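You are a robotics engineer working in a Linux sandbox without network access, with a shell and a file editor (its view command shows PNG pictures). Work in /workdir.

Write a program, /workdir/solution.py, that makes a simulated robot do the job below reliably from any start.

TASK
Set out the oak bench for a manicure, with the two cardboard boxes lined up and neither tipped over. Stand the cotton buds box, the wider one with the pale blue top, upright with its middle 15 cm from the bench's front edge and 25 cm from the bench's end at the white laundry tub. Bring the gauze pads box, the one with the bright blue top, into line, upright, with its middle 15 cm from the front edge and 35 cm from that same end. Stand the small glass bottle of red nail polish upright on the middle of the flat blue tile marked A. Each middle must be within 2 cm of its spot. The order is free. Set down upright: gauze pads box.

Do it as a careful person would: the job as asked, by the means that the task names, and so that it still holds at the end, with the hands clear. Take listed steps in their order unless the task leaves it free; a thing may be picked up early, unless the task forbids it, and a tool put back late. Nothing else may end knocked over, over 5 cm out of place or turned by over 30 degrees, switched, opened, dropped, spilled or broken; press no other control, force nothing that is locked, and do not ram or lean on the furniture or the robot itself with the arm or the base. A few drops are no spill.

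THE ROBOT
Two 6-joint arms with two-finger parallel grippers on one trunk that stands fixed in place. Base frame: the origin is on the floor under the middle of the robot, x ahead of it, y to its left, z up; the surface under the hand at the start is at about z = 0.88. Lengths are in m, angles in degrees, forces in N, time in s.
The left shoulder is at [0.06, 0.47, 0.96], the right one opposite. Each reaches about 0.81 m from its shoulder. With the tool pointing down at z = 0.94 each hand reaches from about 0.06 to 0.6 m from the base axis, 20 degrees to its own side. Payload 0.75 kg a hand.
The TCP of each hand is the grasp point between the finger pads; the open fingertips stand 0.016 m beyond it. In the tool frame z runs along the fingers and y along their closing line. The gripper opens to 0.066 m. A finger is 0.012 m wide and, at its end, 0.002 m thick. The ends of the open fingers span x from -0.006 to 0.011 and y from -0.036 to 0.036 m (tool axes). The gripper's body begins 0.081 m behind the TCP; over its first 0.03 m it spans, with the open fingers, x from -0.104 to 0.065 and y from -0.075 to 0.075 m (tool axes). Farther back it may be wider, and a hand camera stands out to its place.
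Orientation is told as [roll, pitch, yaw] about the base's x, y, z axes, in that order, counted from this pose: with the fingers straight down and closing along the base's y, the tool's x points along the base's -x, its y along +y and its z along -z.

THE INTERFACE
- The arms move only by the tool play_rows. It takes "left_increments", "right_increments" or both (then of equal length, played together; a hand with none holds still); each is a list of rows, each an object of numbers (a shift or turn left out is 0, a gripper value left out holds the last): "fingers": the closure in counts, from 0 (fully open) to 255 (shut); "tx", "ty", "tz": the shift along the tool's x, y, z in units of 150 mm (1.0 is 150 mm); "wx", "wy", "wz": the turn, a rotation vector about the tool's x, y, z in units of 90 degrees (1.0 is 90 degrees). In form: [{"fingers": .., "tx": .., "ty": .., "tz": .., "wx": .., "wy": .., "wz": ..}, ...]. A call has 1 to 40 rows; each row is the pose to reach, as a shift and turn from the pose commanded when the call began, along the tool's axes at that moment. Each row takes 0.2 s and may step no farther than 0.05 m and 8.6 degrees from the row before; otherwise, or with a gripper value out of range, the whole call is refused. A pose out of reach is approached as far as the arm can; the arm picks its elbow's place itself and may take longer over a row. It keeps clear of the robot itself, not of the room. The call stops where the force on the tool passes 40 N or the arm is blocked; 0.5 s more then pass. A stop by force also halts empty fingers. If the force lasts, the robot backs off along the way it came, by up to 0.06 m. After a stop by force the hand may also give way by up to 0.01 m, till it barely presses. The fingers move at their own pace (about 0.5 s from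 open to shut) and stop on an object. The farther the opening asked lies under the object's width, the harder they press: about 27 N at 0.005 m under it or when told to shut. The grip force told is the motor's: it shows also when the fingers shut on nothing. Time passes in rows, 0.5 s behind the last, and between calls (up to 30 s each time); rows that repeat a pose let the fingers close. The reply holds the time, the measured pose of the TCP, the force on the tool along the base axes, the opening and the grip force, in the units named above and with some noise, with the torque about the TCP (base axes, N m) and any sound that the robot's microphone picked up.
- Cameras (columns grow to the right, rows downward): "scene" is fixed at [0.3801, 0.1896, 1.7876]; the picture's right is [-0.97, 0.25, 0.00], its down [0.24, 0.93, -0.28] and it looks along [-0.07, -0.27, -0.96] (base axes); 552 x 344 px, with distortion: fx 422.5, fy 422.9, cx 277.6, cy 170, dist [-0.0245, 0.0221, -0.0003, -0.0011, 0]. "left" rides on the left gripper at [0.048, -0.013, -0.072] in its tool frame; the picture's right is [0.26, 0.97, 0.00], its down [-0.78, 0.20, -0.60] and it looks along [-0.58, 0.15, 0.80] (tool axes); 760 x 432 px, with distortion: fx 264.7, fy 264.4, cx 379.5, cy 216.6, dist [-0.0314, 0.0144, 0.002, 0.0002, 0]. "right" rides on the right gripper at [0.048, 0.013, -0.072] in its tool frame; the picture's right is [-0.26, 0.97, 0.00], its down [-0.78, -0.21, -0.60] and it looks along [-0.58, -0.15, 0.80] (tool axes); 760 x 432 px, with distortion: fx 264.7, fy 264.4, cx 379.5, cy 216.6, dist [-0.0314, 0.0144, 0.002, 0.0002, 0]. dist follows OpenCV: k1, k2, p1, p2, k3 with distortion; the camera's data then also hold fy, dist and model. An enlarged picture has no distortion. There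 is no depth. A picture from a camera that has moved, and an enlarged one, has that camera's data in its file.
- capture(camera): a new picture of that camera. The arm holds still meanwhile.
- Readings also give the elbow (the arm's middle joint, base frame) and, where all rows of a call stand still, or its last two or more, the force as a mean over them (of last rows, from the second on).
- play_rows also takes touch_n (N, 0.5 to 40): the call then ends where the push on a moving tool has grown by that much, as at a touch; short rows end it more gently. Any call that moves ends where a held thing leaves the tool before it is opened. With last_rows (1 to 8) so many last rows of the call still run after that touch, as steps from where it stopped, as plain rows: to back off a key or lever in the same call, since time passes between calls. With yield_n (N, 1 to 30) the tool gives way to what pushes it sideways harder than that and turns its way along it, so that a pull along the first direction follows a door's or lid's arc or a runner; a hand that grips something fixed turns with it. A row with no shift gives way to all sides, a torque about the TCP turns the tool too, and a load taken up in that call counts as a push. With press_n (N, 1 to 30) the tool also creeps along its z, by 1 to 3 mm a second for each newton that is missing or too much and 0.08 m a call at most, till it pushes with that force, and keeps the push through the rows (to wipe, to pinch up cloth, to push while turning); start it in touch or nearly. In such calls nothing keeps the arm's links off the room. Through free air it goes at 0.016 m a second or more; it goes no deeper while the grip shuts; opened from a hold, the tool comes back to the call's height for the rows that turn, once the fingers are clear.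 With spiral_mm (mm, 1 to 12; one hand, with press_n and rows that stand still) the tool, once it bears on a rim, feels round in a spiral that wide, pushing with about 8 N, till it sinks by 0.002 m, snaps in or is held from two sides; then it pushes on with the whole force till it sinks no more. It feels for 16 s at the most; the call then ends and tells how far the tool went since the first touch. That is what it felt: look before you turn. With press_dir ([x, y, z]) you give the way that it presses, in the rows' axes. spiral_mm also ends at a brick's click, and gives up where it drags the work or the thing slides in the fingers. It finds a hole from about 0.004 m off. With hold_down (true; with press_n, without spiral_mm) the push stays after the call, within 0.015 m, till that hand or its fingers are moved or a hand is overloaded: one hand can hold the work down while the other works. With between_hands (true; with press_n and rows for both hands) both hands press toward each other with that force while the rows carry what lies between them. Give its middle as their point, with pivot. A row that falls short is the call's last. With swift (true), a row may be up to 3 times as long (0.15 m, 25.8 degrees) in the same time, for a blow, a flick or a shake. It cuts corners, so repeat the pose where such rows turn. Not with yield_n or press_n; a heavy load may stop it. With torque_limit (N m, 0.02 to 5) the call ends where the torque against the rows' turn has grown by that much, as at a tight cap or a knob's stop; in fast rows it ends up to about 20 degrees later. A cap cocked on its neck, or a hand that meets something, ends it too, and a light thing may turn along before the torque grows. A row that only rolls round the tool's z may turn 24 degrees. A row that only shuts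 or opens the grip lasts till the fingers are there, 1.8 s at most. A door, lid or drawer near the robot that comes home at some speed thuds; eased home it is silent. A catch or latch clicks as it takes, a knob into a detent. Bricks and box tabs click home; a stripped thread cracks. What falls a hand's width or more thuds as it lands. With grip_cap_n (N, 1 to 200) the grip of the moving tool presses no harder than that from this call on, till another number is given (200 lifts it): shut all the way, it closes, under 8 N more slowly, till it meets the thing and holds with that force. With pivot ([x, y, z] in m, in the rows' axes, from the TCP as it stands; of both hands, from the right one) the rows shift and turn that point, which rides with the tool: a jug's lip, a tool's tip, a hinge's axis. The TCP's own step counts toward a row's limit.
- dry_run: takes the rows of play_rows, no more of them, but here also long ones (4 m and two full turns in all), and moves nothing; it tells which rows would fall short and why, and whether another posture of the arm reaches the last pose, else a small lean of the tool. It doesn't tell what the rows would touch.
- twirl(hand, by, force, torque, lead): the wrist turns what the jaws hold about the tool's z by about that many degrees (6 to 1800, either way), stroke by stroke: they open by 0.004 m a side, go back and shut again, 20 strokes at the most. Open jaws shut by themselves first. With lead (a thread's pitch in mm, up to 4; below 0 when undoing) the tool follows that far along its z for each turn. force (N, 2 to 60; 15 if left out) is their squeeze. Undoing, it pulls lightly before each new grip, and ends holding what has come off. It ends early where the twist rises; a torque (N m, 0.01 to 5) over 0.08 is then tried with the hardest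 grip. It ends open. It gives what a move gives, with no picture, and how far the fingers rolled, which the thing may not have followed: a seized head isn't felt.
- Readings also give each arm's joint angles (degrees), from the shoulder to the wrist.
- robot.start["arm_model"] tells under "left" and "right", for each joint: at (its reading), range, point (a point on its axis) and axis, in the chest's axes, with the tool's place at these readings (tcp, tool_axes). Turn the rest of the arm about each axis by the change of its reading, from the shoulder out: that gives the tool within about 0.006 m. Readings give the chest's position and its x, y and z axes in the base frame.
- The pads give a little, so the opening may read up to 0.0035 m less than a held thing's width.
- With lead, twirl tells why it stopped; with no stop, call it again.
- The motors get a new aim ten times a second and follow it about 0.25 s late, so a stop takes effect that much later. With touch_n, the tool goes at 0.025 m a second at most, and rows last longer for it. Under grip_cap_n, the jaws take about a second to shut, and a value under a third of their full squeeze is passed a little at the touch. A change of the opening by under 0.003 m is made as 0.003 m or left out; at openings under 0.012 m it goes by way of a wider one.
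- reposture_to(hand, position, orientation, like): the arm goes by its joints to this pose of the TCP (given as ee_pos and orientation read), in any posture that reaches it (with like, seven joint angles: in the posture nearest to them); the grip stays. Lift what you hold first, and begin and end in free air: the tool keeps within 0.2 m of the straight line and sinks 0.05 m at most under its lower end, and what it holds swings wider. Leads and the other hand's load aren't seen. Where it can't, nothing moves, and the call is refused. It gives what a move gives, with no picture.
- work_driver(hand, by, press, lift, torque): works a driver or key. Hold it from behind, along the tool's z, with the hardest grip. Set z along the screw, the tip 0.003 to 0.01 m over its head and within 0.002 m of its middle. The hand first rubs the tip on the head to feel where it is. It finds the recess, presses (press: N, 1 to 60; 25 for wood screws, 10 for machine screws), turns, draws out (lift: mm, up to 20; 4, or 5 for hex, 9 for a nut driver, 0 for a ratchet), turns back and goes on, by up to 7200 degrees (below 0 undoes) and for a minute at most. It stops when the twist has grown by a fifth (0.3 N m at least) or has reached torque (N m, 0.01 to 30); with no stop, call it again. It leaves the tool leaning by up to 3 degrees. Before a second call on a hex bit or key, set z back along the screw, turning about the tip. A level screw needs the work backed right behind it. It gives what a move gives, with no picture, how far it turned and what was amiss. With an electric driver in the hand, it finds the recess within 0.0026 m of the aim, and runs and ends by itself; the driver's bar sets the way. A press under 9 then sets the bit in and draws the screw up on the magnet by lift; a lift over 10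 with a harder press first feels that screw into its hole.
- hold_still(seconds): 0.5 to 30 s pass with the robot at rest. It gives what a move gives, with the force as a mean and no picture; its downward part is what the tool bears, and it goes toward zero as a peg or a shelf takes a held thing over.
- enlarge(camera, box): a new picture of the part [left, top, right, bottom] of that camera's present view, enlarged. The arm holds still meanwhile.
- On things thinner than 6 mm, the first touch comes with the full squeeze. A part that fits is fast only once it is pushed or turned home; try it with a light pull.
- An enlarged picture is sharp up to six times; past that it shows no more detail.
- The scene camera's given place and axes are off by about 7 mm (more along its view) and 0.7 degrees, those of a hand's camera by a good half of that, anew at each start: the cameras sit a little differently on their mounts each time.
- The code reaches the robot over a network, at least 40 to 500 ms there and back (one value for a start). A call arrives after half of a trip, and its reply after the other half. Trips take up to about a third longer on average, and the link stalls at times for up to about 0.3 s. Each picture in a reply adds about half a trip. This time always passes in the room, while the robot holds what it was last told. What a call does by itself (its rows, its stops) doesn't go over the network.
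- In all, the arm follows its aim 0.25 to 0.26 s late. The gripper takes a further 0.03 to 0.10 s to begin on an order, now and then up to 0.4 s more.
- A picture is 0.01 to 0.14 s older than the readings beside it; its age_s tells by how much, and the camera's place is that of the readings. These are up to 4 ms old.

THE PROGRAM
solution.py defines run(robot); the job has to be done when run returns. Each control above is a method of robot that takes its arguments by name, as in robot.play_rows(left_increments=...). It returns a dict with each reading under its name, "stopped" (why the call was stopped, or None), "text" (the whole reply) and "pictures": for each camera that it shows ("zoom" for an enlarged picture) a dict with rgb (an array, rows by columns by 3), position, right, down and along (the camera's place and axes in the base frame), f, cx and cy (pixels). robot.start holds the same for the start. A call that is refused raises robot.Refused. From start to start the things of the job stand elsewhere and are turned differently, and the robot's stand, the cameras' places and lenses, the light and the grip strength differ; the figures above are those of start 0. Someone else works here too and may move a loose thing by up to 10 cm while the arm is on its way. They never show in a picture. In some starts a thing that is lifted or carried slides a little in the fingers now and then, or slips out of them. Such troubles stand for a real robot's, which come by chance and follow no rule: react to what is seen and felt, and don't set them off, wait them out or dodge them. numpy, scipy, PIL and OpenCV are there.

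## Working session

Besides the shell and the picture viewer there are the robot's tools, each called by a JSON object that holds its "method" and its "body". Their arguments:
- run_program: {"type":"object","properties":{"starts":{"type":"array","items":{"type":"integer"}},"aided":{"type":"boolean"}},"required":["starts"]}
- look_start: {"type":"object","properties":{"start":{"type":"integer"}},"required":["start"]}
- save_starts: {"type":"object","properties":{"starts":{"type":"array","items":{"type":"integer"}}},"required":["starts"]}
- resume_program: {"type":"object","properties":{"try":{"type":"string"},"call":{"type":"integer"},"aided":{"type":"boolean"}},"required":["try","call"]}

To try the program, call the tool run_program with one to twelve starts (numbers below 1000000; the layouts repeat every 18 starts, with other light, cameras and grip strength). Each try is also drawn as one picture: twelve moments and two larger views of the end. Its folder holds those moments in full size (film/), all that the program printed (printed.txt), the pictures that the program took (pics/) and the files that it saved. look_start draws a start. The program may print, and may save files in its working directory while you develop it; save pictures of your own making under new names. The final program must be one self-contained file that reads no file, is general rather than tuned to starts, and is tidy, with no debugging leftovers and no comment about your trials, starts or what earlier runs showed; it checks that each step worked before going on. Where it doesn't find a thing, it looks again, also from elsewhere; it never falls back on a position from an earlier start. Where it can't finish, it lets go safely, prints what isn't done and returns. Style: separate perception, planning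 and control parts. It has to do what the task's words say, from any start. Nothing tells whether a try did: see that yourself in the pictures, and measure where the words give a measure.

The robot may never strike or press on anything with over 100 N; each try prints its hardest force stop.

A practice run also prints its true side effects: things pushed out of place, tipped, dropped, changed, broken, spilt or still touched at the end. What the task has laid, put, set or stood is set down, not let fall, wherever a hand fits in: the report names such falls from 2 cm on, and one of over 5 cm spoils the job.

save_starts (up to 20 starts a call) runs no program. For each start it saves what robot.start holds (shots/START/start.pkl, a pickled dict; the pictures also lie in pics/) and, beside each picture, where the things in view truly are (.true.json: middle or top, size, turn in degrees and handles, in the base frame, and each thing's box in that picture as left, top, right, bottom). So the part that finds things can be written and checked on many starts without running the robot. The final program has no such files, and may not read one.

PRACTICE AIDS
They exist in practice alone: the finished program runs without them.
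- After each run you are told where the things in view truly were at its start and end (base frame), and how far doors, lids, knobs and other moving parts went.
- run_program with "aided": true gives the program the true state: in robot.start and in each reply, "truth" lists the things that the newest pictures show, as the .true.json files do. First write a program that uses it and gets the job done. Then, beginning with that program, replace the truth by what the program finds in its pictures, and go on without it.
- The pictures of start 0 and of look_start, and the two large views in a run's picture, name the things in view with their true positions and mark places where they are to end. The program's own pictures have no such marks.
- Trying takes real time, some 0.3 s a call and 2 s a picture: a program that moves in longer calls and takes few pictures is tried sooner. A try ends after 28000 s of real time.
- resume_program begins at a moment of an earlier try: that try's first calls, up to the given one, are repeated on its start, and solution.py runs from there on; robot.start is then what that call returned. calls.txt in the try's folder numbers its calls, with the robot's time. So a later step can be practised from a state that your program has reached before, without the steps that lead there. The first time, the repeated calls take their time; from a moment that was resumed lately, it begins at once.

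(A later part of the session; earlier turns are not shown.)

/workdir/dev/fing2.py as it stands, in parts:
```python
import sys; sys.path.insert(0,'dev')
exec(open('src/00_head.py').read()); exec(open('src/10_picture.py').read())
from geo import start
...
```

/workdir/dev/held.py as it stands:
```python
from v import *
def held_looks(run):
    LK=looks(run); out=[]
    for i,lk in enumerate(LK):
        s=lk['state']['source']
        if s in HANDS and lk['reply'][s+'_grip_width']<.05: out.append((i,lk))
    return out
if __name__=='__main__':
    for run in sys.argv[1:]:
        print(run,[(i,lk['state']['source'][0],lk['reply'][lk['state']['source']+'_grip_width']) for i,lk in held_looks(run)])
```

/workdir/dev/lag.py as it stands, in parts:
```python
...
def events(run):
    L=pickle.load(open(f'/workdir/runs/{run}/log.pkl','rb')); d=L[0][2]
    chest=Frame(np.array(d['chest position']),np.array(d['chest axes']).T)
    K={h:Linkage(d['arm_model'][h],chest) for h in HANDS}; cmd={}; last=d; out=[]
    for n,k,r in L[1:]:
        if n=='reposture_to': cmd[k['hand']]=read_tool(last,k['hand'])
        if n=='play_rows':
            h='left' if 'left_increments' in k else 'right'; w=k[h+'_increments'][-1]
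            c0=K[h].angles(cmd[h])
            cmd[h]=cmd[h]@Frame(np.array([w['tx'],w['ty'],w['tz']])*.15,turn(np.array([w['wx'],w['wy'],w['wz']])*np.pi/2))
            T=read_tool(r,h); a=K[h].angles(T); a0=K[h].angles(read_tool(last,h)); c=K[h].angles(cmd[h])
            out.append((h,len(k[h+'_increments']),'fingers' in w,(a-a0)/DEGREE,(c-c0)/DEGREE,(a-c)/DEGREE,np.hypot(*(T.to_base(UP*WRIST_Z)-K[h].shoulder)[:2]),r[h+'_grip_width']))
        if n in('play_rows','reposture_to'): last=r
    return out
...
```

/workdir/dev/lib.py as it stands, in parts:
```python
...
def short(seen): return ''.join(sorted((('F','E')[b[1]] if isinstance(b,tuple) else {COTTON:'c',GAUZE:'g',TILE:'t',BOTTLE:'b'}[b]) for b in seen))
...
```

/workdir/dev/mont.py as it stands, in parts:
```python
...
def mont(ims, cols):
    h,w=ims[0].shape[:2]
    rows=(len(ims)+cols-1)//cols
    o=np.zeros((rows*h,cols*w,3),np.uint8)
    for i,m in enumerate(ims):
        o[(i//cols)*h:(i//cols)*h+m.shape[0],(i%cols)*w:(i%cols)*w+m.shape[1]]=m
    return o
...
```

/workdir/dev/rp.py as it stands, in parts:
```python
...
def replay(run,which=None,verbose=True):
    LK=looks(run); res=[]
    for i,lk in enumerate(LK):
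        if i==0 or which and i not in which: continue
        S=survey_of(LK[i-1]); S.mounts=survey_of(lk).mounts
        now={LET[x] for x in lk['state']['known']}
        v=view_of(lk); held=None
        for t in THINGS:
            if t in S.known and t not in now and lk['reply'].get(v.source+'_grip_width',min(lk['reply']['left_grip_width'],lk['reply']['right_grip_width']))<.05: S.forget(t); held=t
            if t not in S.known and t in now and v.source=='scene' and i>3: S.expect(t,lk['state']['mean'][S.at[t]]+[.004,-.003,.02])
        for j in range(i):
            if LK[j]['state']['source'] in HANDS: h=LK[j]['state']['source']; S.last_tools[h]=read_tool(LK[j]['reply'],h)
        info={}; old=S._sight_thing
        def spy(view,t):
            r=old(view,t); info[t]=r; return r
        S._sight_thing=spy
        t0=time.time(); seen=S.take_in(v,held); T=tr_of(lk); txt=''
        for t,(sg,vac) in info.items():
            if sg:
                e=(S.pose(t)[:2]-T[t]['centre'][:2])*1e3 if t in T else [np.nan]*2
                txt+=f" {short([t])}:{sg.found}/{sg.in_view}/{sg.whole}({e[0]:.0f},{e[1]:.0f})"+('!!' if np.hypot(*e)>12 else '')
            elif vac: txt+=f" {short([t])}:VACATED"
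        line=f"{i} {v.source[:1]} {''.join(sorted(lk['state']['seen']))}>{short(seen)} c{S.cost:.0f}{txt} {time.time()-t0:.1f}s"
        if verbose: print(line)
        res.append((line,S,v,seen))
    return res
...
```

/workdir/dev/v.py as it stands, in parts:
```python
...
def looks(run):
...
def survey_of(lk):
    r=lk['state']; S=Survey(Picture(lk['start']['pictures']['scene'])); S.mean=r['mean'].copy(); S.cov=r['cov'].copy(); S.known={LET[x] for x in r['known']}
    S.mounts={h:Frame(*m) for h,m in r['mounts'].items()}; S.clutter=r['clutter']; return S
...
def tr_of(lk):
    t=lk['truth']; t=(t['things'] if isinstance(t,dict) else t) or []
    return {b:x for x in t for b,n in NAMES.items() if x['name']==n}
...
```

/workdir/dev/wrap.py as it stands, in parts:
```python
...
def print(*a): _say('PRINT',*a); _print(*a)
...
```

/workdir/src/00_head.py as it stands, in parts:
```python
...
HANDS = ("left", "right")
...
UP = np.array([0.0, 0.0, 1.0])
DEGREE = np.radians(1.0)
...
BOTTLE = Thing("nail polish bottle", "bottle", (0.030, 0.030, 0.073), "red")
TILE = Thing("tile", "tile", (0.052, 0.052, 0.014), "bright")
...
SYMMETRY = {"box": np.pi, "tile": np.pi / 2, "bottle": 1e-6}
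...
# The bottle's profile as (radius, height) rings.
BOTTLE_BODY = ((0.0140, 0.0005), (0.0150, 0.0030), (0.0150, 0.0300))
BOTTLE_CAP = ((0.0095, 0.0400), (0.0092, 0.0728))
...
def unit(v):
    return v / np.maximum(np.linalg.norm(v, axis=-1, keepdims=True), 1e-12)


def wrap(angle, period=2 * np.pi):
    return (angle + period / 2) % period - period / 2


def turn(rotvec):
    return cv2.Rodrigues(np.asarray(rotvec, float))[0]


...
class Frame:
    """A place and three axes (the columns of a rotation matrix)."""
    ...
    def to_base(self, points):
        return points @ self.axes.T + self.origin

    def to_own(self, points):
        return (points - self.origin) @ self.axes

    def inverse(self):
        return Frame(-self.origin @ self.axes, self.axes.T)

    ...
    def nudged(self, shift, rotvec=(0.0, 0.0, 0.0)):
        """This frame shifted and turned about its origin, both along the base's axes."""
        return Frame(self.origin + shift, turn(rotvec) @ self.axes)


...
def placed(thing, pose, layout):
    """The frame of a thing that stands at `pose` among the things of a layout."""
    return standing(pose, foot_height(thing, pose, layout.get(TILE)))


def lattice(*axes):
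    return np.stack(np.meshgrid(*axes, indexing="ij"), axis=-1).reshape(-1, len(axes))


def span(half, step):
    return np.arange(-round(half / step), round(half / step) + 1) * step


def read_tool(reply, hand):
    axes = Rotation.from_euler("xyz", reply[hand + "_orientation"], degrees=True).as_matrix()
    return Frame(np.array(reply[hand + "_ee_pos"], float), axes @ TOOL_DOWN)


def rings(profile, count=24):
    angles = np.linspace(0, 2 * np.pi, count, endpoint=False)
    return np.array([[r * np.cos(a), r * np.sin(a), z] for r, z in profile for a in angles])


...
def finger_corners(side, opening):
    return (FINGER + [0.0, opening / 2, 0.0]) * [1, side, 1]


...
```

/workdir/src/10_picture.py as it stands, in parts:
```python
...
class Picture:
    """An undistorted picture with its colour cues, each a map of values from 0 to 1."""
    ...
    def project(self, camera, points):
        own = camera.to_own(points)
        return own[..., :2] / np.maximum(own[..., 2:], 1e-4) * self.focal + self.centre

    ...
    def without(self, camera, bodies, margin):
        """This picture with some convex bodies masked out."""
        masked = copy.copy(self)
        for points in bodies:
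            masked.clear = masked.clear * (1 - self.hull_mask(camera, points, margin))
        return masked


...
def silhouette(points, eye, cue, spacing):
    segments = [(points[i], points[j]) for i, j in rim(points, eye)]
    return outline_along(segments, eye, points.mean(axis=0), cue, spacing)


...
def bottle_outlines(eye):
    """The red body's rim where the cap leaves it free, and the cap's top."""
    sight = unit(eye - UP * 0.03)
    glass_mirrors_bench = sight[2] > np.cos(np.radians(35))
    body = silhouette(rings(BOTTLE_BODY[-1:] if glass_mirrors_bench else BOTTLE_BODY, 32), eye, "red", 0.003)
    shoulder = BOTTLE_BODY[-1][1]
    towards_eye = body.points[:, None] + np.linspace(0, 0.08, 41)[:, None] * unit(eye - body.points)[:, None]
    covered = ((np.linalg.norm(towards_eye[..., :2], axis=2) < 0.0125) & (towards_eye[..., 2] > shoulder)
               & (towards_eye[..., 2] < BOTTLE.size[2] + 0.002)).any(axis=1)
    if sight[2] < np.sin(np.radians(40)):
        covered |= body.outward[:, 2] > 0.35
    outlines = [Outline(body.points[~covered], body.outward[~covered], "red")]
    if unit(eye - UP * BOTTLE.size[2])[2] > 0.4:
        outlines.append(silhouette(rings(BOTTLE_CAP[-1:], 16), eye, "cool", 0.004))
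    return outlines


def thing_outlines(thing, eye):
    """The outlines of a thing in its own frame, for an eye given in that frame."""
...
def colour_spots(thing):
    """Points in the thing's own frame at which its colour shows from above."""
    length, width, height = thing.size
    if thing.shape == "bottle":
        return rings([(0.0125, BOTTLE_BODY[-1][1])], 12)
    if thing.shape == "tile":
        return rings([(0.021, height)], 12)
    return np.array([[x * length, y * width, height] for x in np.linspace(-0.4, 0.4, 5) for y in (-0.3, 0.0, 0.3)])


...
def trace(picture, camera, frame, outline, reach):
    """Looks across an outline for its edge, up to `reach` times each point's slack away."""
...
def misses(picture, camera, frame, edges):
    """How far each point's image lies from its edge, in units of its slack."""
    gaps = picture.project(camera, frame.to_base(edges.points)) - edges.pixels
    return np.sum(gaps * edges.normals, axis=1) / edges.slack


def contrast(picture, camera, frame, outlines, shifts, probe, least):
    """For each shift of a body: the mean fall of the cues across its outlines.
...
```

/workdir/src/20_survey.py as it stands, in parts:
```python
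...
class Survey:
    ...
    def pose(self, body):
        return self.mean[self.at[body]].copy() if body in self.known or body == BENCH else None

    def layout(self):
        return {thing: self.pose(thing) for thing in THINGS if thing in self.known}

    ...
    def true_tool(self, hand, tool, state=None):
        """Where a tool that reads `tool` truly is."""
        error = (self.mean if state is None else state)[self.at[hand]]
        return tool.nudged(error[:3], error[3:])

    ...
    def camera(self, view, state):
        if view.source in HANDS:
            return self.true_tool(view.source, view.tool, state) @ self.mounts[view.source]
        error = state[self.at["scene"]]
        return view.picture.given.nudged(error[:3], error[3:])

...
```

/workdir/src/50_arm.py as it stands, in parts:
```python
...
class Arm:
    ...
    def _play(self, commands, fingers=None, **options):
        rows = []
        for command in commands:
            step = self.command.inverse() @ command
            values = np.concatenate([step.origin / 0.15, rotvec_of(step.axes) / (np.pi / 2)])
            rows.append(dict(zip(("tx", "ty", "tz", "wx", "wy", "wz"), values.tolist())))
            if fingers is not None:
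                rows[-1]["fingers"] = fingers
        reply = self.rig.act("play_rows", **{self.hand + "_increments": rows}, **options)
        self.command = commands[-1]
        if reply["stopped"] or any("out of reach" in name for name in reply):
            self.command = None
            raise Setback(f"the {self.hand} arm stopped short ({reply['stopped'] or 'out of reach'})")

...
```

View /workdir/dev/t.png

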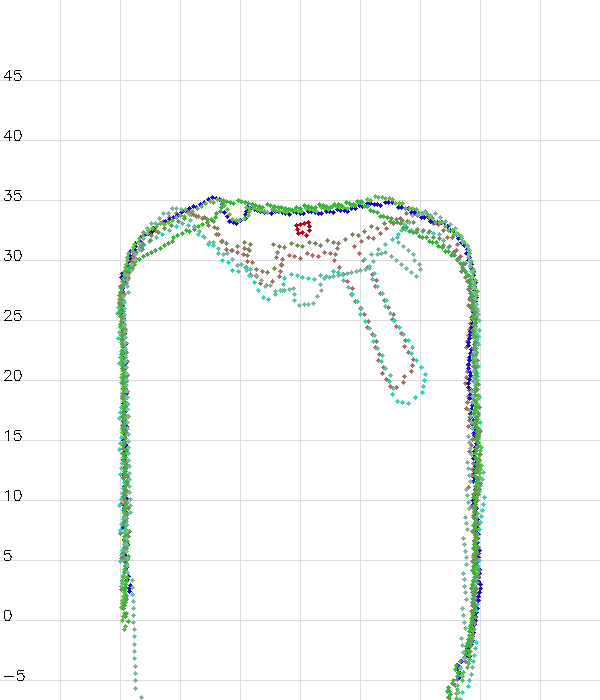

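```bash
cd /workdir && cp -r src /workdir/dev/src_v1 && python - <<'EOF'
s=open('src/00_head.py').read()
s=s.replace("BOTTLE_BODY = ((0.0140, 0.0005), (0.0150, 0.0030), (0.0150, 0.0300))",
"BOTTLE_BODY = ((0.0140, 0.0005), (0.0150, 0.0030), (0.0150, 0.0270), (0.0135, 0.0305), (0.0100, 0.0330))\nBOTTLE_SHOULDER = (0.0150, 0.0300)")
open('src/00_head.py','w').write(s)
s=open('src/10_picture.py').read()
s=s.replace('''    body = silhouette(rings(BOTTLE_BODY[-1:] if glass_mirrors_bench else BOTTLE_BODY, 32), eye, "red", 0.003)
    shoulder = BOTTLE_BODY[-1][1]
    towards_eye = body.points[:, None] + np.linspace(0, 0.08, 41)[:, None] * unit(eye - body.points)[:, None]
    covered = ((np.linalg.norm(towards_eye[..., :2], axis=2) < 0.0125) & (towards_eye[..., 2] > shoulder)
               & (towards_eye[..., 2] < BOTTLE.size[2] + 0.002)).any(axis=1)
    if sight[2] < np.sin(np.radians(40)):
        covered |= body.outward[:, 2] > 0.35
''','''    body = silhouette(rings([BOTTLE_SHOULDER] if glass_mirrors_bench else BOTTLE_BODY, 32), eye, "red", 0.003)
    rays = body.points[:, None] + np.linspace(0, 0.08, 41)[:, None] * unit(eye - body.points)[:, None]
    covered = ((np.linalg.norm(rays[..., :2], axis=2) < 0.0115) & (rays[..., 2] > BOTTLE_BODY[-1][1])
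               & (rays[..., 2] < BOTTLE.size[2] + 0.002)).any(axis=1)
''')
s=s.replace("return rings([(0.0125, BOTTLE_BODY[-1][1])], 12)","return rings([(0.0125, BOTTLE_SHOULDER[1])], 12)")
s+='''

def grip_in_view(picture, camera, thing, grip):
    """The grip on a held thing as the hand's camera shows it, or None if the thing does not show.

    The thing may have slid down from where `grip` has it, and swung between the pads.
    """
    held = grip.inverse()

    def moved(change):
        return (Frame(np.zeros(3), turn(held.axes @ change[3:])) @ held).nudged(held.axes @ change[:3])

    def outlines_at(frame):
        return thing_outlines(thing, frame.to_own(camera.origin))[:2 if thing.shape == "box" else 1]

    def score(change):
        frame = moved(change)
        outlines = outlines_at(frame)
        shifts = np.outer(span(0.004, 0.002), held.axes[:, 0])
        least = 0.35 * len(outlines[0].points)
        return contrast(picture, camera, frame, outlines, shifts, 0.002, least).max() - 0.4 * abs(change[4])

    start = change = max(lattice([0], [0], np.arange(-0.036, 0.007, 0.003), [0], span(0.3, 0.1), [0]), key=score)
    play = np.array([0.006, 0.003, 0.010, 0.03, 0.06, 0.03])
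    for reach in (4, 3, 2):
        outlines = outlines_at(moved(change))
        edges = [trace(picture, camera, moved(change), outline, reach) for outline in outlines]
        if len(edges[0].points) < 10:
            return None

        def residuals(trial):
            return np.concatenate([misses(picture, camera, moved(trial), e) for e in edges] + [(trial - start) / play])

        change = least_squares(residuals, change, loss="cauchy", f_scale=0.7, x_scale=play).x
    found = np.sum(np.abs(misses(picture, camera, moved(change), edges[0])) < 1.0)
    grip_in_view.info = (start, change, found, edges[0].in_view, len(outlines[0].points))
    return moved(change).inverse() if found >= max(10, 0.5 * edges[0].in_view) else None
'''
open('src/10_picture.py','w').write(s)
EOF
cd dev && cat > held3.py <<'EOF'
from held import *
np.set_printoptions(precision=1)
def cases(run):
    LK=looks(run); L=pickle.load(open(f'/workdir/runs/{run}/log.pkl','rb'))
    shut=[r for n,k,r in L if n=='play_rows' and any(x.get('fingers')==255 for h in HANDS for x in k.get(h+'_increments',[]))]
    for i,lk in held_looks(run):
        h=lk['state']['source']; sh=[r for r in shut if r['t']<=lk['reply']['t']][-1]
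        j=max(j for j in range(i) if LK[j]['reply']['t']<sh['t'])
        S=survey_of(LK[j]); tool=S.true_tool(h,read_tool(sh,h))
        t=min((t for t in S.layout() if t is not TILE),key=lambda t:np.linalg.norm(S.pose(t)[:2]-tool.origin[:2]))
        p=S.pose(t); hd=np.arctan2(-tool.axes[0,1],tool.axes[1,1]); p[2]+=0; p[2]=hd+wrap(p[2]-hd,SYMMETRY[t.shape])
        g=placed(t,p,S.layout()).inverse()@tool; g=replace(g,origin=g.origin*[1,0,1])
        yield i,lk,h,t,g,survey_of(lk)
if __name__=='__main__':
  ims=[]; show=[a for a in sys.argv[1:] if ':' in a]
  for run in dict.fromkeys(a.split(':')[0] for a in sys.argv[1:]):
    for i,lk,h,t,g,S in cases(run):
        if show and f'{run}:{i}' not in show: continue
        P=Picture(lk['data']); cam=S.mounts[h]
        if t is BOTTLE: P=P.without(cam,[finger_corners(s,lk['reply'][h+'_grip_width']) for s in(-1,1)],3)
        t0=time.time(); grip_in_view.info=None; r=grip_in_view(P,cam,t,g); T=tr_of(lk).get(t); txt=''
        if r and T:
            tool=S.true_tool(h,read_tool(lk['reply'],h))
            txt=' '.join(str(((tool@x.inverse()).to_base(UP*(.035 if t is BOTTLE else t.size[2]/2))-T['centre'])*1e3) for x in(g,r))
        inf=grip_in_view.info
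        print(run[4:],i,short([t]),'OK' if r else 'NONE',inf and f"{inf[0][2]*1e3:.0f},{inf[0][4]/DEGREE:.0f} {inf[1][:3]*1e3}{inf[1][3:]/DEGREE} {inf[2:]}".replace('np.int64',''),txt,f'{time.time()-t0:.1f}s' if i<8 else '')
        if show:
            m=np.clip(P.rgb[...,::-1],0,255).astype(np.uint8).copy()
            for x,c in((g,(255,0,255)),(r,(0,255,0))):
                if x:
                    F=x.inverse()
                    for o in thing_outlines(t,F.to_own(cam.origin)):
                        for u in P.project(cam,F.to_base(o.points)): cv2.circle(m,tuple(np.clip(u,-9,2000).round().astype(int).tolist()),2,c,-1)
            ims.append(m)
  if ims: cv2.imwrite('t.png',mont(ims,2))
EOF
python held3.py 008_start0 008_start6 009_start2 009_start3 009_start4 009_start8 009_start11 009_start16 | sed 's/  */ /g'
```

```text
start0 7 b OK -3,0 [ 2.2 -0.7 -2.1][ 1.3 0.2 -0.1] ((40), 40, 40) [-0.1 -2.6 -0.1] [ 1.7 -1.5 -2.2] 0.2s
start0 13 c OK 0,6 [-0.1 -0.1 8.4][-0.1 -0.1 0. ] ((25), 39, 60) [1.4 1.6 0.9] [1.5 1.5 9.4] 
start0 24 g OK 0,0 [-0. 0. 0.][ 0. 0. -0.] ((38), 38, 62) [ 2.3 4.5 -1.8] [ 2.3 4.5 -1.8] 
start6 7 b OK 0,-6 [-0. -0.2 -1.1][-0.3 -2.1 0. ] ((35), 40, 40) [ 5.4 4.8 -0.9] [ 6.3 5.1 -2.3] 0.2s
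start6 24 c OK 0,11 [-0.6 2. 3.3][-0.3 4.3 5.2] ((85), 110, 110) [-3.6 -0.3 -2.1] [-8.5 -2.6 -1.4] 
start6 29 g OK 3,0 [-0.1 0.3 2.1][-0.6 -0.2 -0. ] ((34), 34, 62) [ 0.4 0.8 -1.7] [0.5 0.8 0.3] 
start2 7 b OK -3,0 [ 1.2 -0.2 -1.9][ 0.3 -0.6 -0.1] ((40), 40, 40) [ 3.6 -3.8 0.1] [ 4.8 -3.2 -1.8] 0.1s
start2 9 b OK -3,0 [ 2.1 -0.5 -2.4][ 0.5 0. -0.2] ((38), 40, 40) [ 3.6 -3.5 0.6] [ 5.6 -2.6 -1.8] 
start2 11 b OK -3,0 [ 1.2 -0.3 -2.2][ 0.4 -1.1 -0.1] ((39), 40, 40) [ 2.7 -3.5 0.8] [ 4.1 -2.6 -1.4] 
start2 17 c NONE 0,0 [ 0. -0. 0.][0. 0. 0.] ((40), 87, 110) 
start2 19 c OK -24,0 [ 6.1 0.1 -23.6][ 0.3 -0.3 -0.4] ((80), 82, 110) [ 0.7 -5.3 24.6] [0.5 1. 1.1] 
start2 21 c OK -24,0 [ 6.2 0.1 -23.5][ 0.3 -0.7 -0.4] ((79), 82, 110) [ 0.4 -4.8 25. ] [0.2 1.6 1.4] 
start2 27 g OK 0,0 [ 0. -0. 0.][0. 0. 0.] ((62), 82, 104) [-1.7 -3.4 0.3] [-1.7 -3.4 0.3] 
start2 29 g OK 0,0 [ 0. -0. 0.][0. 0. 0.] ((68), 82, 104) [-1.9 -2.8 0.6] [-1.9 -2.8 0.6] 
start2 31 g OK 0,0 [ 0. -0. 0.][0. 0. 0.] ((64), 82, 104) [-1.9 -4.2 0.6] [-1.9 -4.2 0.6] 
start3 7 b OK -3,0 [ 1. -0.4 -0.9][ 0.4 0.3 -0. ] ((40), 40, 40) [ 0.3 -1.6 0.1] [ 1.2 -1.4 -0.8] 0.1s
start3 9 b OK -3,0 [ 1.6 -0.6 -1.9][ 0.3 0.2 -0. ] ((38), 40, 40) [ 0.9 -2. 0.7] [ 2.4 -1.6 -1.1] 
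start3 20 c OK 0,0 [-0. -0. -0.][ 0. -0. 0.] ((89), 98, 110) [-1.4 -0.5 -0.8] [-1.4 -0.5 -0.8] 
start3 22 c OK 0,0 [-0. -0. -0.][ 0. -0. 0.] ((95), 98, 110) [-2.7 -2.3 1.3] [-2.7 -2.3 1.3] 
start3 24 c OK 0,0 [-0. -0. -0.][ 0. -0. 0.] ((97), 98, 110) [-1.3 -3.3 2.7] [-1.3 -3.3 2.7] 
start3 31 g OK 0,0 [ 0. -0. 0.][-0. 0. -0.] ((31), 43, 62) [-0.9 1.1 -0. ] [-0.9 1.1 -0. ] 
start3 33 g OK 0,0 [ 0. -0. 0.][-0. 0. -0.] ((31), 43, 62) [-2.7 0.3 1. ] [-2.7 0.3 1. ] 
start3 35 g OK 0,0 [ 0. -0. 0.][-0. 0. -0.] ((30), 43, 62) [-3.9 -2.4 -0.2] [-3.9 -2.4 -0.2] 
start4 7 b OK -3,0 [-0.7 -0.1 1.3][ 1. -2. 0.1] ((32), 32, 40) [ 0.5 -2.1 -0.9] [ 0.3 -1.8 0.3] 0.1s
start4 9 b OK -3,0 [ 1.4 -0. 0.5][ 0.6 -0.8 -0. ] ((32), 32, 40) [ 1.4 -2.7 -2.3] [ 2.2 -1.1 -1.8] 
start4 11 b NONE 0,0 [0. 0. 0.][ 0. -0. -0.] ((13), 30, 40) 
start4 20 c OK 0,0 [ 0. -0. 0.][0. 0. 0.] ((69), 79, 110) [-0.1 -0.9 0.3] [-0.1 -0.9 0.3] 
start4 22 c OK 0,0 [ 0. -0. 0.][0. 0. 0.] ((69), 79, 110) [-0.7 -0.5 1.2] [-0.7 -0.5 1.2] 
start4 24 c OK 0,0 [ 0. -0. 0.][0. 0. 0.] ((71), 79, 110) [0.1 0.3 1.3] [0.1 0.3 1.3] 
start4 30 g OK 0,0 [0. 0. 0.][-0. 0. -0.] ((35), 42, 62) [ 1.6 0.9 -0.2] [ 1.6 0.9 -0.2] 
start4 32 g OK 0,0 [0. 0. 0.][-0. 0. -0.] ((37), 42, 62) [1.2 2.2 0.9] [1.2 2.2 0.9] 
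start4 34 g OK 0,0 [0. 0. 0.][-0. 0. -0.] ((35), 42, 62) [0.9 2.3 1.2] [0.9 2.3 1.2] 
start8 8 b NONE 0,0 [ 0. -0. 0.][-0. -0. 0.] ((4), 28, 40) 
start8 10 b OK -30,-11 [ 0.4 -1.2 -28.8][ -0.1 -11.4 0. ] ((14), 14, 40) [-1.7 2.1 28.1] [ 1.5 -2.3 -0.3] 
start8 12 b OK -30,-11 [ 0.6 -0.8 -29. ][ -0.5 -12.1 -0. ] ((13), 14, 40) [-1.3 1.3 27.4] [ 2.7 -3.1 -1.2] 
start8 22 b OK -3,0 [-9.3 0.3 -1.4][ 0.3 -11.2 0.1] ((27), 28, 40) [ 3.9 -3.5 -0.5] [ 0.6 -0.3 -1.4] 
start8 24 b OK -3,0 [-1.8 0.2 -0.1][ 0.6 -0.3 0. ] ((20), 24, 40) [ 4.2 -3.8 0.1] [ 3.1 -2.4 -0. ] 
start8 31 c OK 0,0 [-0. 0. -0.][-0. -0. 0.] ((63), 69, 110) [-0.8 -2. 0.6] [-0.8 -2. 0.6] 
start8 33 c OK 0,0 [-0. 0. -0.][-0. -0. 0.] ((53), 69, 110) [-1.4 -1.8 0.9] [-1.4 -1.8 0.9] 
start8 35 c OK -3,0 [-0. -0.4 -2.8][-1.7 -0.2 0.1] ((58), 68, 110) [-1.3 -3.1 3.5] [-2.1 -3.1 0.7] 
start8 42 c OK 0,0 [ 0. 0. -0.][ 0. -0. -0.] ((69), 91, 110) [ 0.9 -3.9 -0.3] [ 0.9 -3.9 -0.3] 
start8 44 c OK 0,0 [ 0. 0. -0.][ 0. -0. -0.] ((70), 91, 110) [ 0.4 -4.3 0.8] [ 0.4 -4.3 0.8] 
start8 46 c OK 0,0 [ 0. 0. -0.][ 0. -0. -0.] ((74), 91, 110) [ 0.8 -3.4 0.6] [ 0.8 -3.4 0.6] 
start8 53 g OK 0,0 [ 0. -0. -0.][-0. -0. 0.] ((68), 74, 104) [ 0.2 -1. -0.6] [ 0.2 -1. -0.6] 
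start8 55 g OK 0,0 [ 0. -0. -0.][-0. -0. 0.] ((74), 74, 104) [-0.8 -2. 1.5] [-0.8 -2. 1.5] 
start8 57 g OK 0,0 [ 0. -0. -0.][-0. -0. 0.] ((73), 74, 104) [-0.4 -2.4 2.2] [-0.4 -2.4 2.2] 
start11 7 b OK -3,0 [ 2.3 -0.3 -2.1][ 0.3 -0.1 -0.1] ((40), 40, 40) [ 1.7 -4. -0.1] [ 3.7 -2.9 -2.2] 0.2s
start11 9 b OK -3,0 [ 2. -0.4 -1.9][ 0.3 -0.2 -0.1] ((39), 40, 40) [ 3.2 -1.6 0.1] [ 4.9 -0.4 -1.8] 
start11 15 b OK -3,0 [-0. 0.1 -0.9][ 0.6 -0.6 -0.1] ((26), 28, 40) [ 0.1 -5.7 -0.6] [ 0.5 -5.7 -1.6] 
start11 17 b OK -3,0 [ 0.6 0.4 -1.4][-0.2 -0.4 0.1] ((27), 28, 40) [ 1.8 -7.4 -0.4] [ 2.5 -7.7 -1.8] 
start11 19 b OK -3,0 [-0.4 0.2 -1. ][ 0.4 -0.8 0. ] ((25), 28, 40) [ 2. -7.9 0. ] [ 2.2 -7.6 -1. ] 
start11 29 c OK 0,0 [-0. 0. 0.][-0. 0. -0.] ((51), 74, 110) [ 2.2 -0.8 -0.3] [ 2.2 -0.8 -0.3] 
start11 31 c OK 0,0 [-0. 0. 0.][-0. 0. -0.] ((47), 74, 110) [ 2.1 -1.9 -0.9] [ 2.1 -1.9 -0.9] 
start11 33 c OK 0,0 [-0. 0. 0.][-0. 0. -0.] ((47), 74, 110) [ 1.5 -2.4 -0.4] [ 1.5 -2.4 -0.4] 
start11 40 c OK -21,0 [ 0.6 -0.2 -22.5][-0.3 -1.4 1. ] ((64), 69, 110) [ 0.2 -1.6 21.8] [ 0.7 -0.9 -0.8] 
start11 42 c OK -21,0 [ 0.7 -0.1 -22.6][-0.1 -1.5 1. ] ((69), 69, 110) [-0.4 -0.9 22.6] [-0.3 -0.3 -0.1] 
start11 44 c OK -21,0 [ 0.6 -0.2 -22.6][-0.2 -1.5 1. ] ((68), 69, 110) [ 0.4 -1. 23.2] [ 0.7 -0.3 0.6] 
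start11 54 g OK 0,0 [-0. 0. 0.][ 0. 0. -0.] ((24), 34, 62) [ 0.6 0.1 -0.7] [ 0.6 0.1 -0.7] 
start11 56 g OK 0,0 [-0. 0. 0.][ 0. 0. -0.] ((24), 34, 62) [ 0.1 -2.7 0.1] [ 0.1 -2.7 0.1] 
start11 58 g OK 0,0 [-0. 0. 0.][ 0. 0. -0.] ((24), 34, 62) [-0.4 -3.1 0.1] [-0.4 -3.1 0.1] 
start16 7 b OK 0,0 [-0. 0. 0.][ 0. 0. -0.] ((16), 30, 40) [ 4.7 1.3 -0.9] [ 4.7 1.3 -0.9] 0.2s
start16 9 b NONE 0,0 [-0. 0. 0.][ 0. 0. -0.] ((11), 30, 40) 
start16 11 b OK 0,0 [-0. 0. -0.][ 0. 0. -0.] ((17), 30, 40) [ 5. 3.9 -1.9] [ 5. 3.9 -1.9] 
start16 17 c OK 0,0 [-0. 0. -0.][-0. -0. -0.] ((52), 68, 110) [-0.3 3.9 0.2] [-0.3 3.9 0.2] 
start16 19 c OK 0,0 [-0. 0. -0.][-0. -0. -0.] ((39), 68, 110) [-0.2 5.5 0.8] [-0.2 5.5 0.8] 
start16 21 c OK 0,0 [-0. 0. -0.][-0. -0. -0.] ((38), 68, 110) [0.8 6.1 1.6] [0.8 6.1 1.6] 
start16 27 c OK 0,0 [ 0. -0. 0.][ 0. -0. 0.] ((74), 87, 110) [ 2.5 -1.2 0.4] [ 2.5 -1.2 0.4] 
start16 29 c OK 0,0 [ 0. -0. 0.][ 0. -0. 0.] ((68), 87, 110) [ 2.4 -0.3 0.6] [ 2.4 -0.3 0.6] 
start16 35 g OK 0,0 [-0. 0. 0.][-0. 0. -0.] ((69), 78, 104) [-1.6 1.9 0.2] [-1.6 1.9 0.2] 
start16 37 g OK 0,0 [-0. 0. 0.][-0. 0. -0.] ((69), 78, 104) [-1.3 4.2 0.9] [-1.3 4.2 0.9] 
start16 39 g OK 0,0 [-0. 0. 0.][-0. 0. -0.] ((70), 78, 104) [-1.4 5.4 1.5] [-1.4 5.4 1.5] 
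```

```bash
cd /workdir && python - <<'EOF'
s=open('src/10_picture.py').read()
s=s.replace('''        def residuals(trial):
            return np.concatenate([misses(picture, camera, moved(trial), e) for e in edges] + [(trial - start) / play])

        change = least_squares(residuals, change, loss="cauchy", f_scale=0.7, x_scale=play).x
''','''        def residuals(step):
            frame = moved(change + step * play)
            return np.concatenate([misses(picture, camera, frame, e) / 2 for e in edges] + [(change - start) / play + step])

        change = change + play * least_squares(residuals, np.zeros(6), loss="soft_l1", f_scale=0.4).x
''').replace("- 0.4 * abs(change[4])","- 0.8 * abs(change[4])").replace("play = np.array([0.006, 0.003, 0.010, 0.03, 0.06, 0.03])","play = np.array([0.003, 0.003, 0.003, 0.03, 0.06, 0.03])")
open('src/10_picture.py','w').write(s)
EOF
cd dev; python held3.py 008_start0 008_start6 009_start2 009_start3 009_start4 009_start8 009_start11 009_start16 | sed 's/  */ /g; s/\[ /[/g; s/ \]/]/g; s/start//; s/[()]//g'
```

```text
0 7 b OK -3,0 [1.1 -0.2 -1.8][0.7 -0.9 -0.] 40, 40, 40 [-0.1 -2.6 -0.1] [1. -1.7 -2.] 0.2s
0 13 c OK 0,0 [0. -0.3 0.6][-0.1 -0.2 -0.3] 62, 86, 110 [1.4 1.6 0.9] [1.7 1.7 1.6] 
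0 24 g OK 0,0 [0.1 0.3 0.6][0.2 -0.6 -0.1] 38, 38, 62 [2.3 4.5 -1.8] [2.6 4.2 -1.2] 
6 7 b OK -3,0 [1.2 -0.4 -1.8][-0.2 -1.2 0.] 35, 40, 40 [5.4 4.8 -0.9] [6.9 5.6 -2.9] 0.2s
6 24 c OK 0,11 [2.6 -0. 3.6][0.3 5.5 0.1] 39, 60, 60 [-3.6 -0.3 -2.1] [-3.8 0.4 -1.6] 
6 29 g OK 3,0 [-0. 0.3 2.2][-0.5 -0.3 -0.1] 34, 34, 62 [0.4 0.8 -1.7] [0.5 0.7 0.4] 
2 7 b OK -3,0 [0.9 -0.1 -2.][0.1 -1. -0.] 40, 40, 40 [3.6 -3.8 0.1] [4.7 -3.2 -1.9] 0.2s
2 9 b OK -3,0 [1.5 -0.3 -2.5][0.2 -0.8 -0.1] 38, 40, 40 [3.6 -3.5 0.6] [5.3 -2.7 -1.9] 
2 11 b OK -3,0 [1. -0.1 -2.4][0.2 -1.5 -0.] 39, 40, 40 [2.7 -3.5 0.8] [3.9 -2.6 -1.6] 
2 17 c OK 0,0 [1.1 -0.3 0.3][-0.1 -0.4 0.] 61, 89, 110 [-0.1 -3.9 0.1] [0.2 -2.8 0.3] 
2 19 c OK -24,0 [6. 0.1 -23.6][0.3 -0.3 -0.5] 82, 82, 110 [0.7 -5.3 24.6] [0.5 0.9 1.1] 
2 21 c OK -24,0 [6.1 0.1 -23.6][0.2 -0.8 -0.4] 80, 82, 110 [0.4 -4.8 25.] [0.2 1.6 1.4] 
2 27 g OK 0,0 [0.9 -0.7 0.8][0.1 -0.7 -0.3] 57, 84, 104 [-1.7 -3.4 0.3] [-1.1 -2.3 1.1] 
2 29 g OK 0,0 [0.9 -0.4 0.][0.2 0.2 0.2] 76, 84, 104 [-1.9 -2.8 0.6] [-1.6 -2. 0.7] 
2 31 g OK 0,0 [0.9 -0.3 0.][0.2 0.1 0.2] 75, 84, 104 [-1.9 -4.2 0.6] [-1.6 -3.3 0.6] 
3 7 b OK -3,0 [0.6 -0.2 -1.1][0.1 -0.3 0.] 40, 40, 40 [0.3 -1.6 0.1] [1. -1.4 -1.] 0.2s
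3 9 b OK -3,0 [0.9 -0.4 -2.][0.1 -0.7 -0.] 39, 40, 40 [0.9 -2. 0.7] [2.1 -1.7 -1.3] 
3 20 c OK 0,0 [-0.2 -0.2 -0.6][0.2 -0.4 -0.] 91, 98, 110 [-1.4 -0.5 -0.8] [-1.3 -0.6 -1.3] 
3 22 c OK 0,0 [-0.1 -0.2 -0.4][0.1 -0.5 -0.] 96, 98, 110 [-2.7 -2.3 1.3] [-2.6 -2.4 0.8] 
3 24 c OK 0,0 [-0.1 -0.2 -0.4][0. -0.5 -0.1] 97, 99, 110 [-1.3 -3.3 2.7] [-1.1 -3.3 2.3] 
3 31 g OK 0,0 [1.7 0.3 0.4][0.4 0.2 -0.1] 43, 44, 62 [-0.9 1.1 -0.] [-0.5 -0.4 0.3] 
3 33 g OK 0,0 [1.6 0.3 0.5][0.5 0.2 -0.1] 44, 44, 62 [-2.7 0.3 1.] [-2.3 -1.3 1.4] 
3 35 g OK 0,0 [1.6 0.3 0.5][0.5 0.1 -0.1] 44, 44, 62 [-3.9 -2.4 -0.2] [-3.5 -4. 0.3] 
4 7 b OK -3,0 [0.2 0.1 0.9][0.7 -1. 0.] 31, 31, 40 [0.5 -2.1 -0.9] [0.4 -1.4 -0.] 0.1s
4 9 b OK -3,0 [0.9 0.2 0.4][0.3 -1.4 0.] 32, 32, 40 [1.4 -2.7 -2.3] [2. -1.3 -1.9] 
4 11 b OK 0,0 [2.4 0.1 -0.5][0.2 -1.3 -0.] 28, 33, 41 [1.9 -4.5 -3.3] [4.1 -2.5 -3.8] 
4 20 c OK 0,0 [0.6 -0.4 -0.1][0.1 -0.3 0.1] 77, 79, 110 [-0.1 -0.9 0.3] [0.3 -0.2 0.3] 
4 22 c OK 0,0 [0.7 -0.4 -0.1][0.1 -0.3 0.1] 76, 79, 110 [-0.7 -0.5 1.2] [-0.3 0.2 1.2] 
4 24 c OK 0,0 [0.6 -0.3 -0.][0.3 -0.1 0.1] 77, 79, 110 [0.1 0.3 1.3] [0.4 1. 1.2] 
4 30 g OK 0,0 [0.8 0.4 0.2][-0.1 -0.1 -0.1] 41, 42, 62 [1.6 0.9 -0.2] [2. 0.1 -0.] 
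4 32 g OK 0,0 [0.7 0.4 0.3][0. -0.2 -0.1] 42, 42, 62 [1.2 2.2 0.9] [1.5 1.4 1.3] 
4 34 g OK 0,0 [0.7 0.4 0.4][0.1 -0.3 -0.1] 42, 42, 62 [0.9 2.3 1.2] [1.3 1.5 1.5] 
8 8 b OK 0,0 [-0.1 -0.2 1.1][-1.4 -0.7 0.] 29, 29, 40 [2.3 -2.9 -1.] [1.8 -3.6 0.1] 
8 10 b OK -30,-11 [0.3 -1.1 -29.1][-0.1 -11.7 -0.] 14, 14, 40 [-1.7 2.1 28.1] [1.5 -2.3 -0.5] 
8 12 b OK -30,-11 [0.6 -0.9 -29.3][-0.3 -12.4 -0.] 13, 14, 40 [-1.3 1.3 27.4] [2.7 -3.2 -1.5] 
8 22 b OK -3,0 [-0.6 0.6 -1.4][-0.1 -0.5 0.] 19, 26, 40 [3.9 -3.5 -0.5] [3.9 -2.8 -1.8] 
8 24 b OK -3,0 [-1. 0.5 -1.9][0.3 0.5 -0.] 21, 25, 40 [4.2 -3.8 0.1] [3.6 -2.6 -1.7] 
8 31 c OK 0,0 [0.1 -0.1 -0.3][-0.5 -0.5 0.1] 68, 68, 110 [-0.8 -2. 0.6] [-1.1 -2.2 0.2] 
8 33 c OK 0,0 [0. -0.1 -0.5][-0.3 -0.3 0.1] 58, 68, 110 [-1.4 -1.8 0.9] [-1.5 -1.9 0.4] 
8 35 c OK -3,0 [0. -0.1 -3.][-0.5 -0.3 0.1] 59, 69, 110 [-1.3 -3.1 3.5] [-1.6 -3.2 0.5] 
8 42 c OK 0,0 [0.3 0.1 -0.9][-0.3 -0.2 -0.4] 87, 91, 110 [0.9 -3.9 -0.3] [0.8 -3.6 -1.2] 
8 44 c OK 0,0 [0.3 0.1 -0.9][-0.2 -0.2 -0.3] 87, 91, 110 [0.4 -4.3 0.8] [0.4 -3.9 -0.1] 
8 46 c OK 0,0 [0.3 0. -0.9][-0.4 -0.3 -0.4] 88, 91, 110 [0.8 -3.4 0.6] [0.9 -3. -0.3] 
8 53 g OK 0,0 [0.5 0.3 -0.1][0.3 -0.2 0.6] 70, 75, 104 [0.2 -1. -0.6] [0.5 -1.6 -0.7] 
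8 55 g OK 0,0 [0.5 0.3 -0.2][0.2 -0.1 0.6] 75, 75, 104 [-0.8 -2. 1.5] [-0.5 -2.5 1.3] 
8 57 g OK 0,0 [0.5 0.3 -0.2][0.2 -0.1 0.7] 74, 75, 104 [-0.4 -2.4 2.2] [0. -2.9 2.] 
11 7 b OK -3,0 [1.5 -0.2 -2.1][0.1 -1. -0.] 40, 40, 40 [1.7 -4. -0.1] [3.3 -3.1 -2.3] 0.2s
11 9 b OK -3,0 [1.3 -0.3 -2.][0.1 -1.1 -0.] 40, 40, 40 [3.2 -1.6 0.1] [4.6 -0.6 -1.9] 
11 15 b OK -3,0 [0.2 0.3 -1.4][0.3 -0.4 -0.] 24, 27, 40 [0.1 -5.7 -0.6] [0.6 -5.8 -2.1] 
11 17 b OK -3,0 [0.4 0.2 -1.7][-0.1 -0.4 0.] 25, 27, 40 [1.8 -7.4 -0.4] [2.4 -7.7 -2.2] 
11 19 b OK -3,0 [0.1 0.2 -1.4][0.2 -0.3 -0.] 23, 27, 40 [2. -7.9 0.] [2.4 -7.8 -1.4] 
11 29 c OK 0,0 [-0. 0.3 0.1][-1.1 0.1 -0.1] 67, 75, 110 [2.2 -0.8 -0.3] [2.3 -0.8 -0.2] 
11 31 c OK 0,0 [-0. 0.3 0.1][-0.9 0.1 -0.2] 61, 74, 110 [2.1 -1.9 -0.9] [2.2 -1.8 -0.8] 
11 33 c OK 0,0 [-0. 0.3 0.1][-0.9 0. -0.2] 60, 74, 110 [1.5 -2.4 -0.4] [1.6 -2.3 -0.3] 
11 40 c OK -21,0 [0.6 -0.1 -22.5][-0.1 -1.3 0.9] 64, 69, 110 [0.2 -1.6 21.8] [0.5 -1. -0.7] 
11 42 c OK -21,0 [0.6 -0.1 -22.5][0. -1.5 1.] 69, 69, 110 [-0.4 -0.9 22.6] [-0.4 -0.4 -0.] 
11 44 c OK -21,0 [0.6 -0.1 -22.5][-0.1 -1.4 1.] 68, 69, 110 [0.4 -1. 23.2] [0.6 -0.4 0.7] 
11 54 g OK 0,0 [0.5 0.8 0.2][0.1 -0.1 -0.2] 36, 36, 62 [0.6 0.1 -0.7] [1.4 -0.4 -0.5] 
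11 56 g OK 0,0 [0.4 0.7 0.4][0.2 -0.3 -0.2] 36, 36, 62 [0.1 -2.7 0.1] [0.9 -3.2 0.6] 
11 58 g OK 0,0 [0.5 0.8 0.3][0.2 -0.2 -0.2] 36, 36, 62 [-0.4 -3.1 0.1] [0.4 -3.6 0.4] 
16 7 b OK 0,0 [-0.3 0.4 0.5][0.5 -0. -0.] 29, 30, 40 [4.7 1.3 -0.9] [4.9 1.9 -0.3] 0.1s
16 9 b OK 0,0 [-0.1 0.4 0.4][0.6 0.3 0.] 27, 30, 40 [6.1 2.9 -1.4] [6.4 3.5 -1.] 
16 11 b OK 0,0 [-0.2 0.5 0.2][0.4 -0.1 0.] 26, 30, 40 [5. 3.9 -1.9] [5.2 4.6 -1.7] 
16 17 c OK 0,0 [0.1 0.1 -0.5][-1. 0.1 -0.5] 63, 68, 110 [-0.3 3.9 0.2] [-0.5 3.8 -0.3] 
16 19 c OK 0,0 [0.1 0.2 -0.5][-0.5 0.1 -0.5] 51, 68, 110 [-0.2 5.5 0.8] [-0.2 5.4 0.3] 
16 21 c OK 0,0 [0.2 0.2 -0.4][-0.4 -0.1 -0.4] 50, 68, 110 [0.8 6.1 1.6] [0.9 5.9 1.3] 
16 27 c OK 0,0 [0.4 -0.3 -0.1][0.2 -0.3 0.2] 82, 87, 110 [2.5 -1.2 0.4] [2.8 -0.7 0.4] 
16 29 c OK 0,0 [0.4 -0.4 -0.][0.1 -0.3 0.2] 79, 89, 110 [2.4 -0.3 0.6] [2.7 0.2 0.6] 
16 35 g OK 0,0 [0.1 0.4 -0.1][-0.4 0.2 -0.3] 78, 78, 104 [-1.6 1.9 0.2] [-1.3 1.9 0.1] 
16 37 g OK 0,0 [0. 0.3 -0.1][-0.4 0.1 -0.4] 78, 78, 104 [-1.3 4.2 0.9] [-1.1 4.3 0.9] 
16 39 g OK 0,0 [0. 0.3 -0.1][-0.5 0.2 -0.4] 78, 78, 104 [-1.4 5.4 1.5] [-1.2 5.4 1.4] 
```

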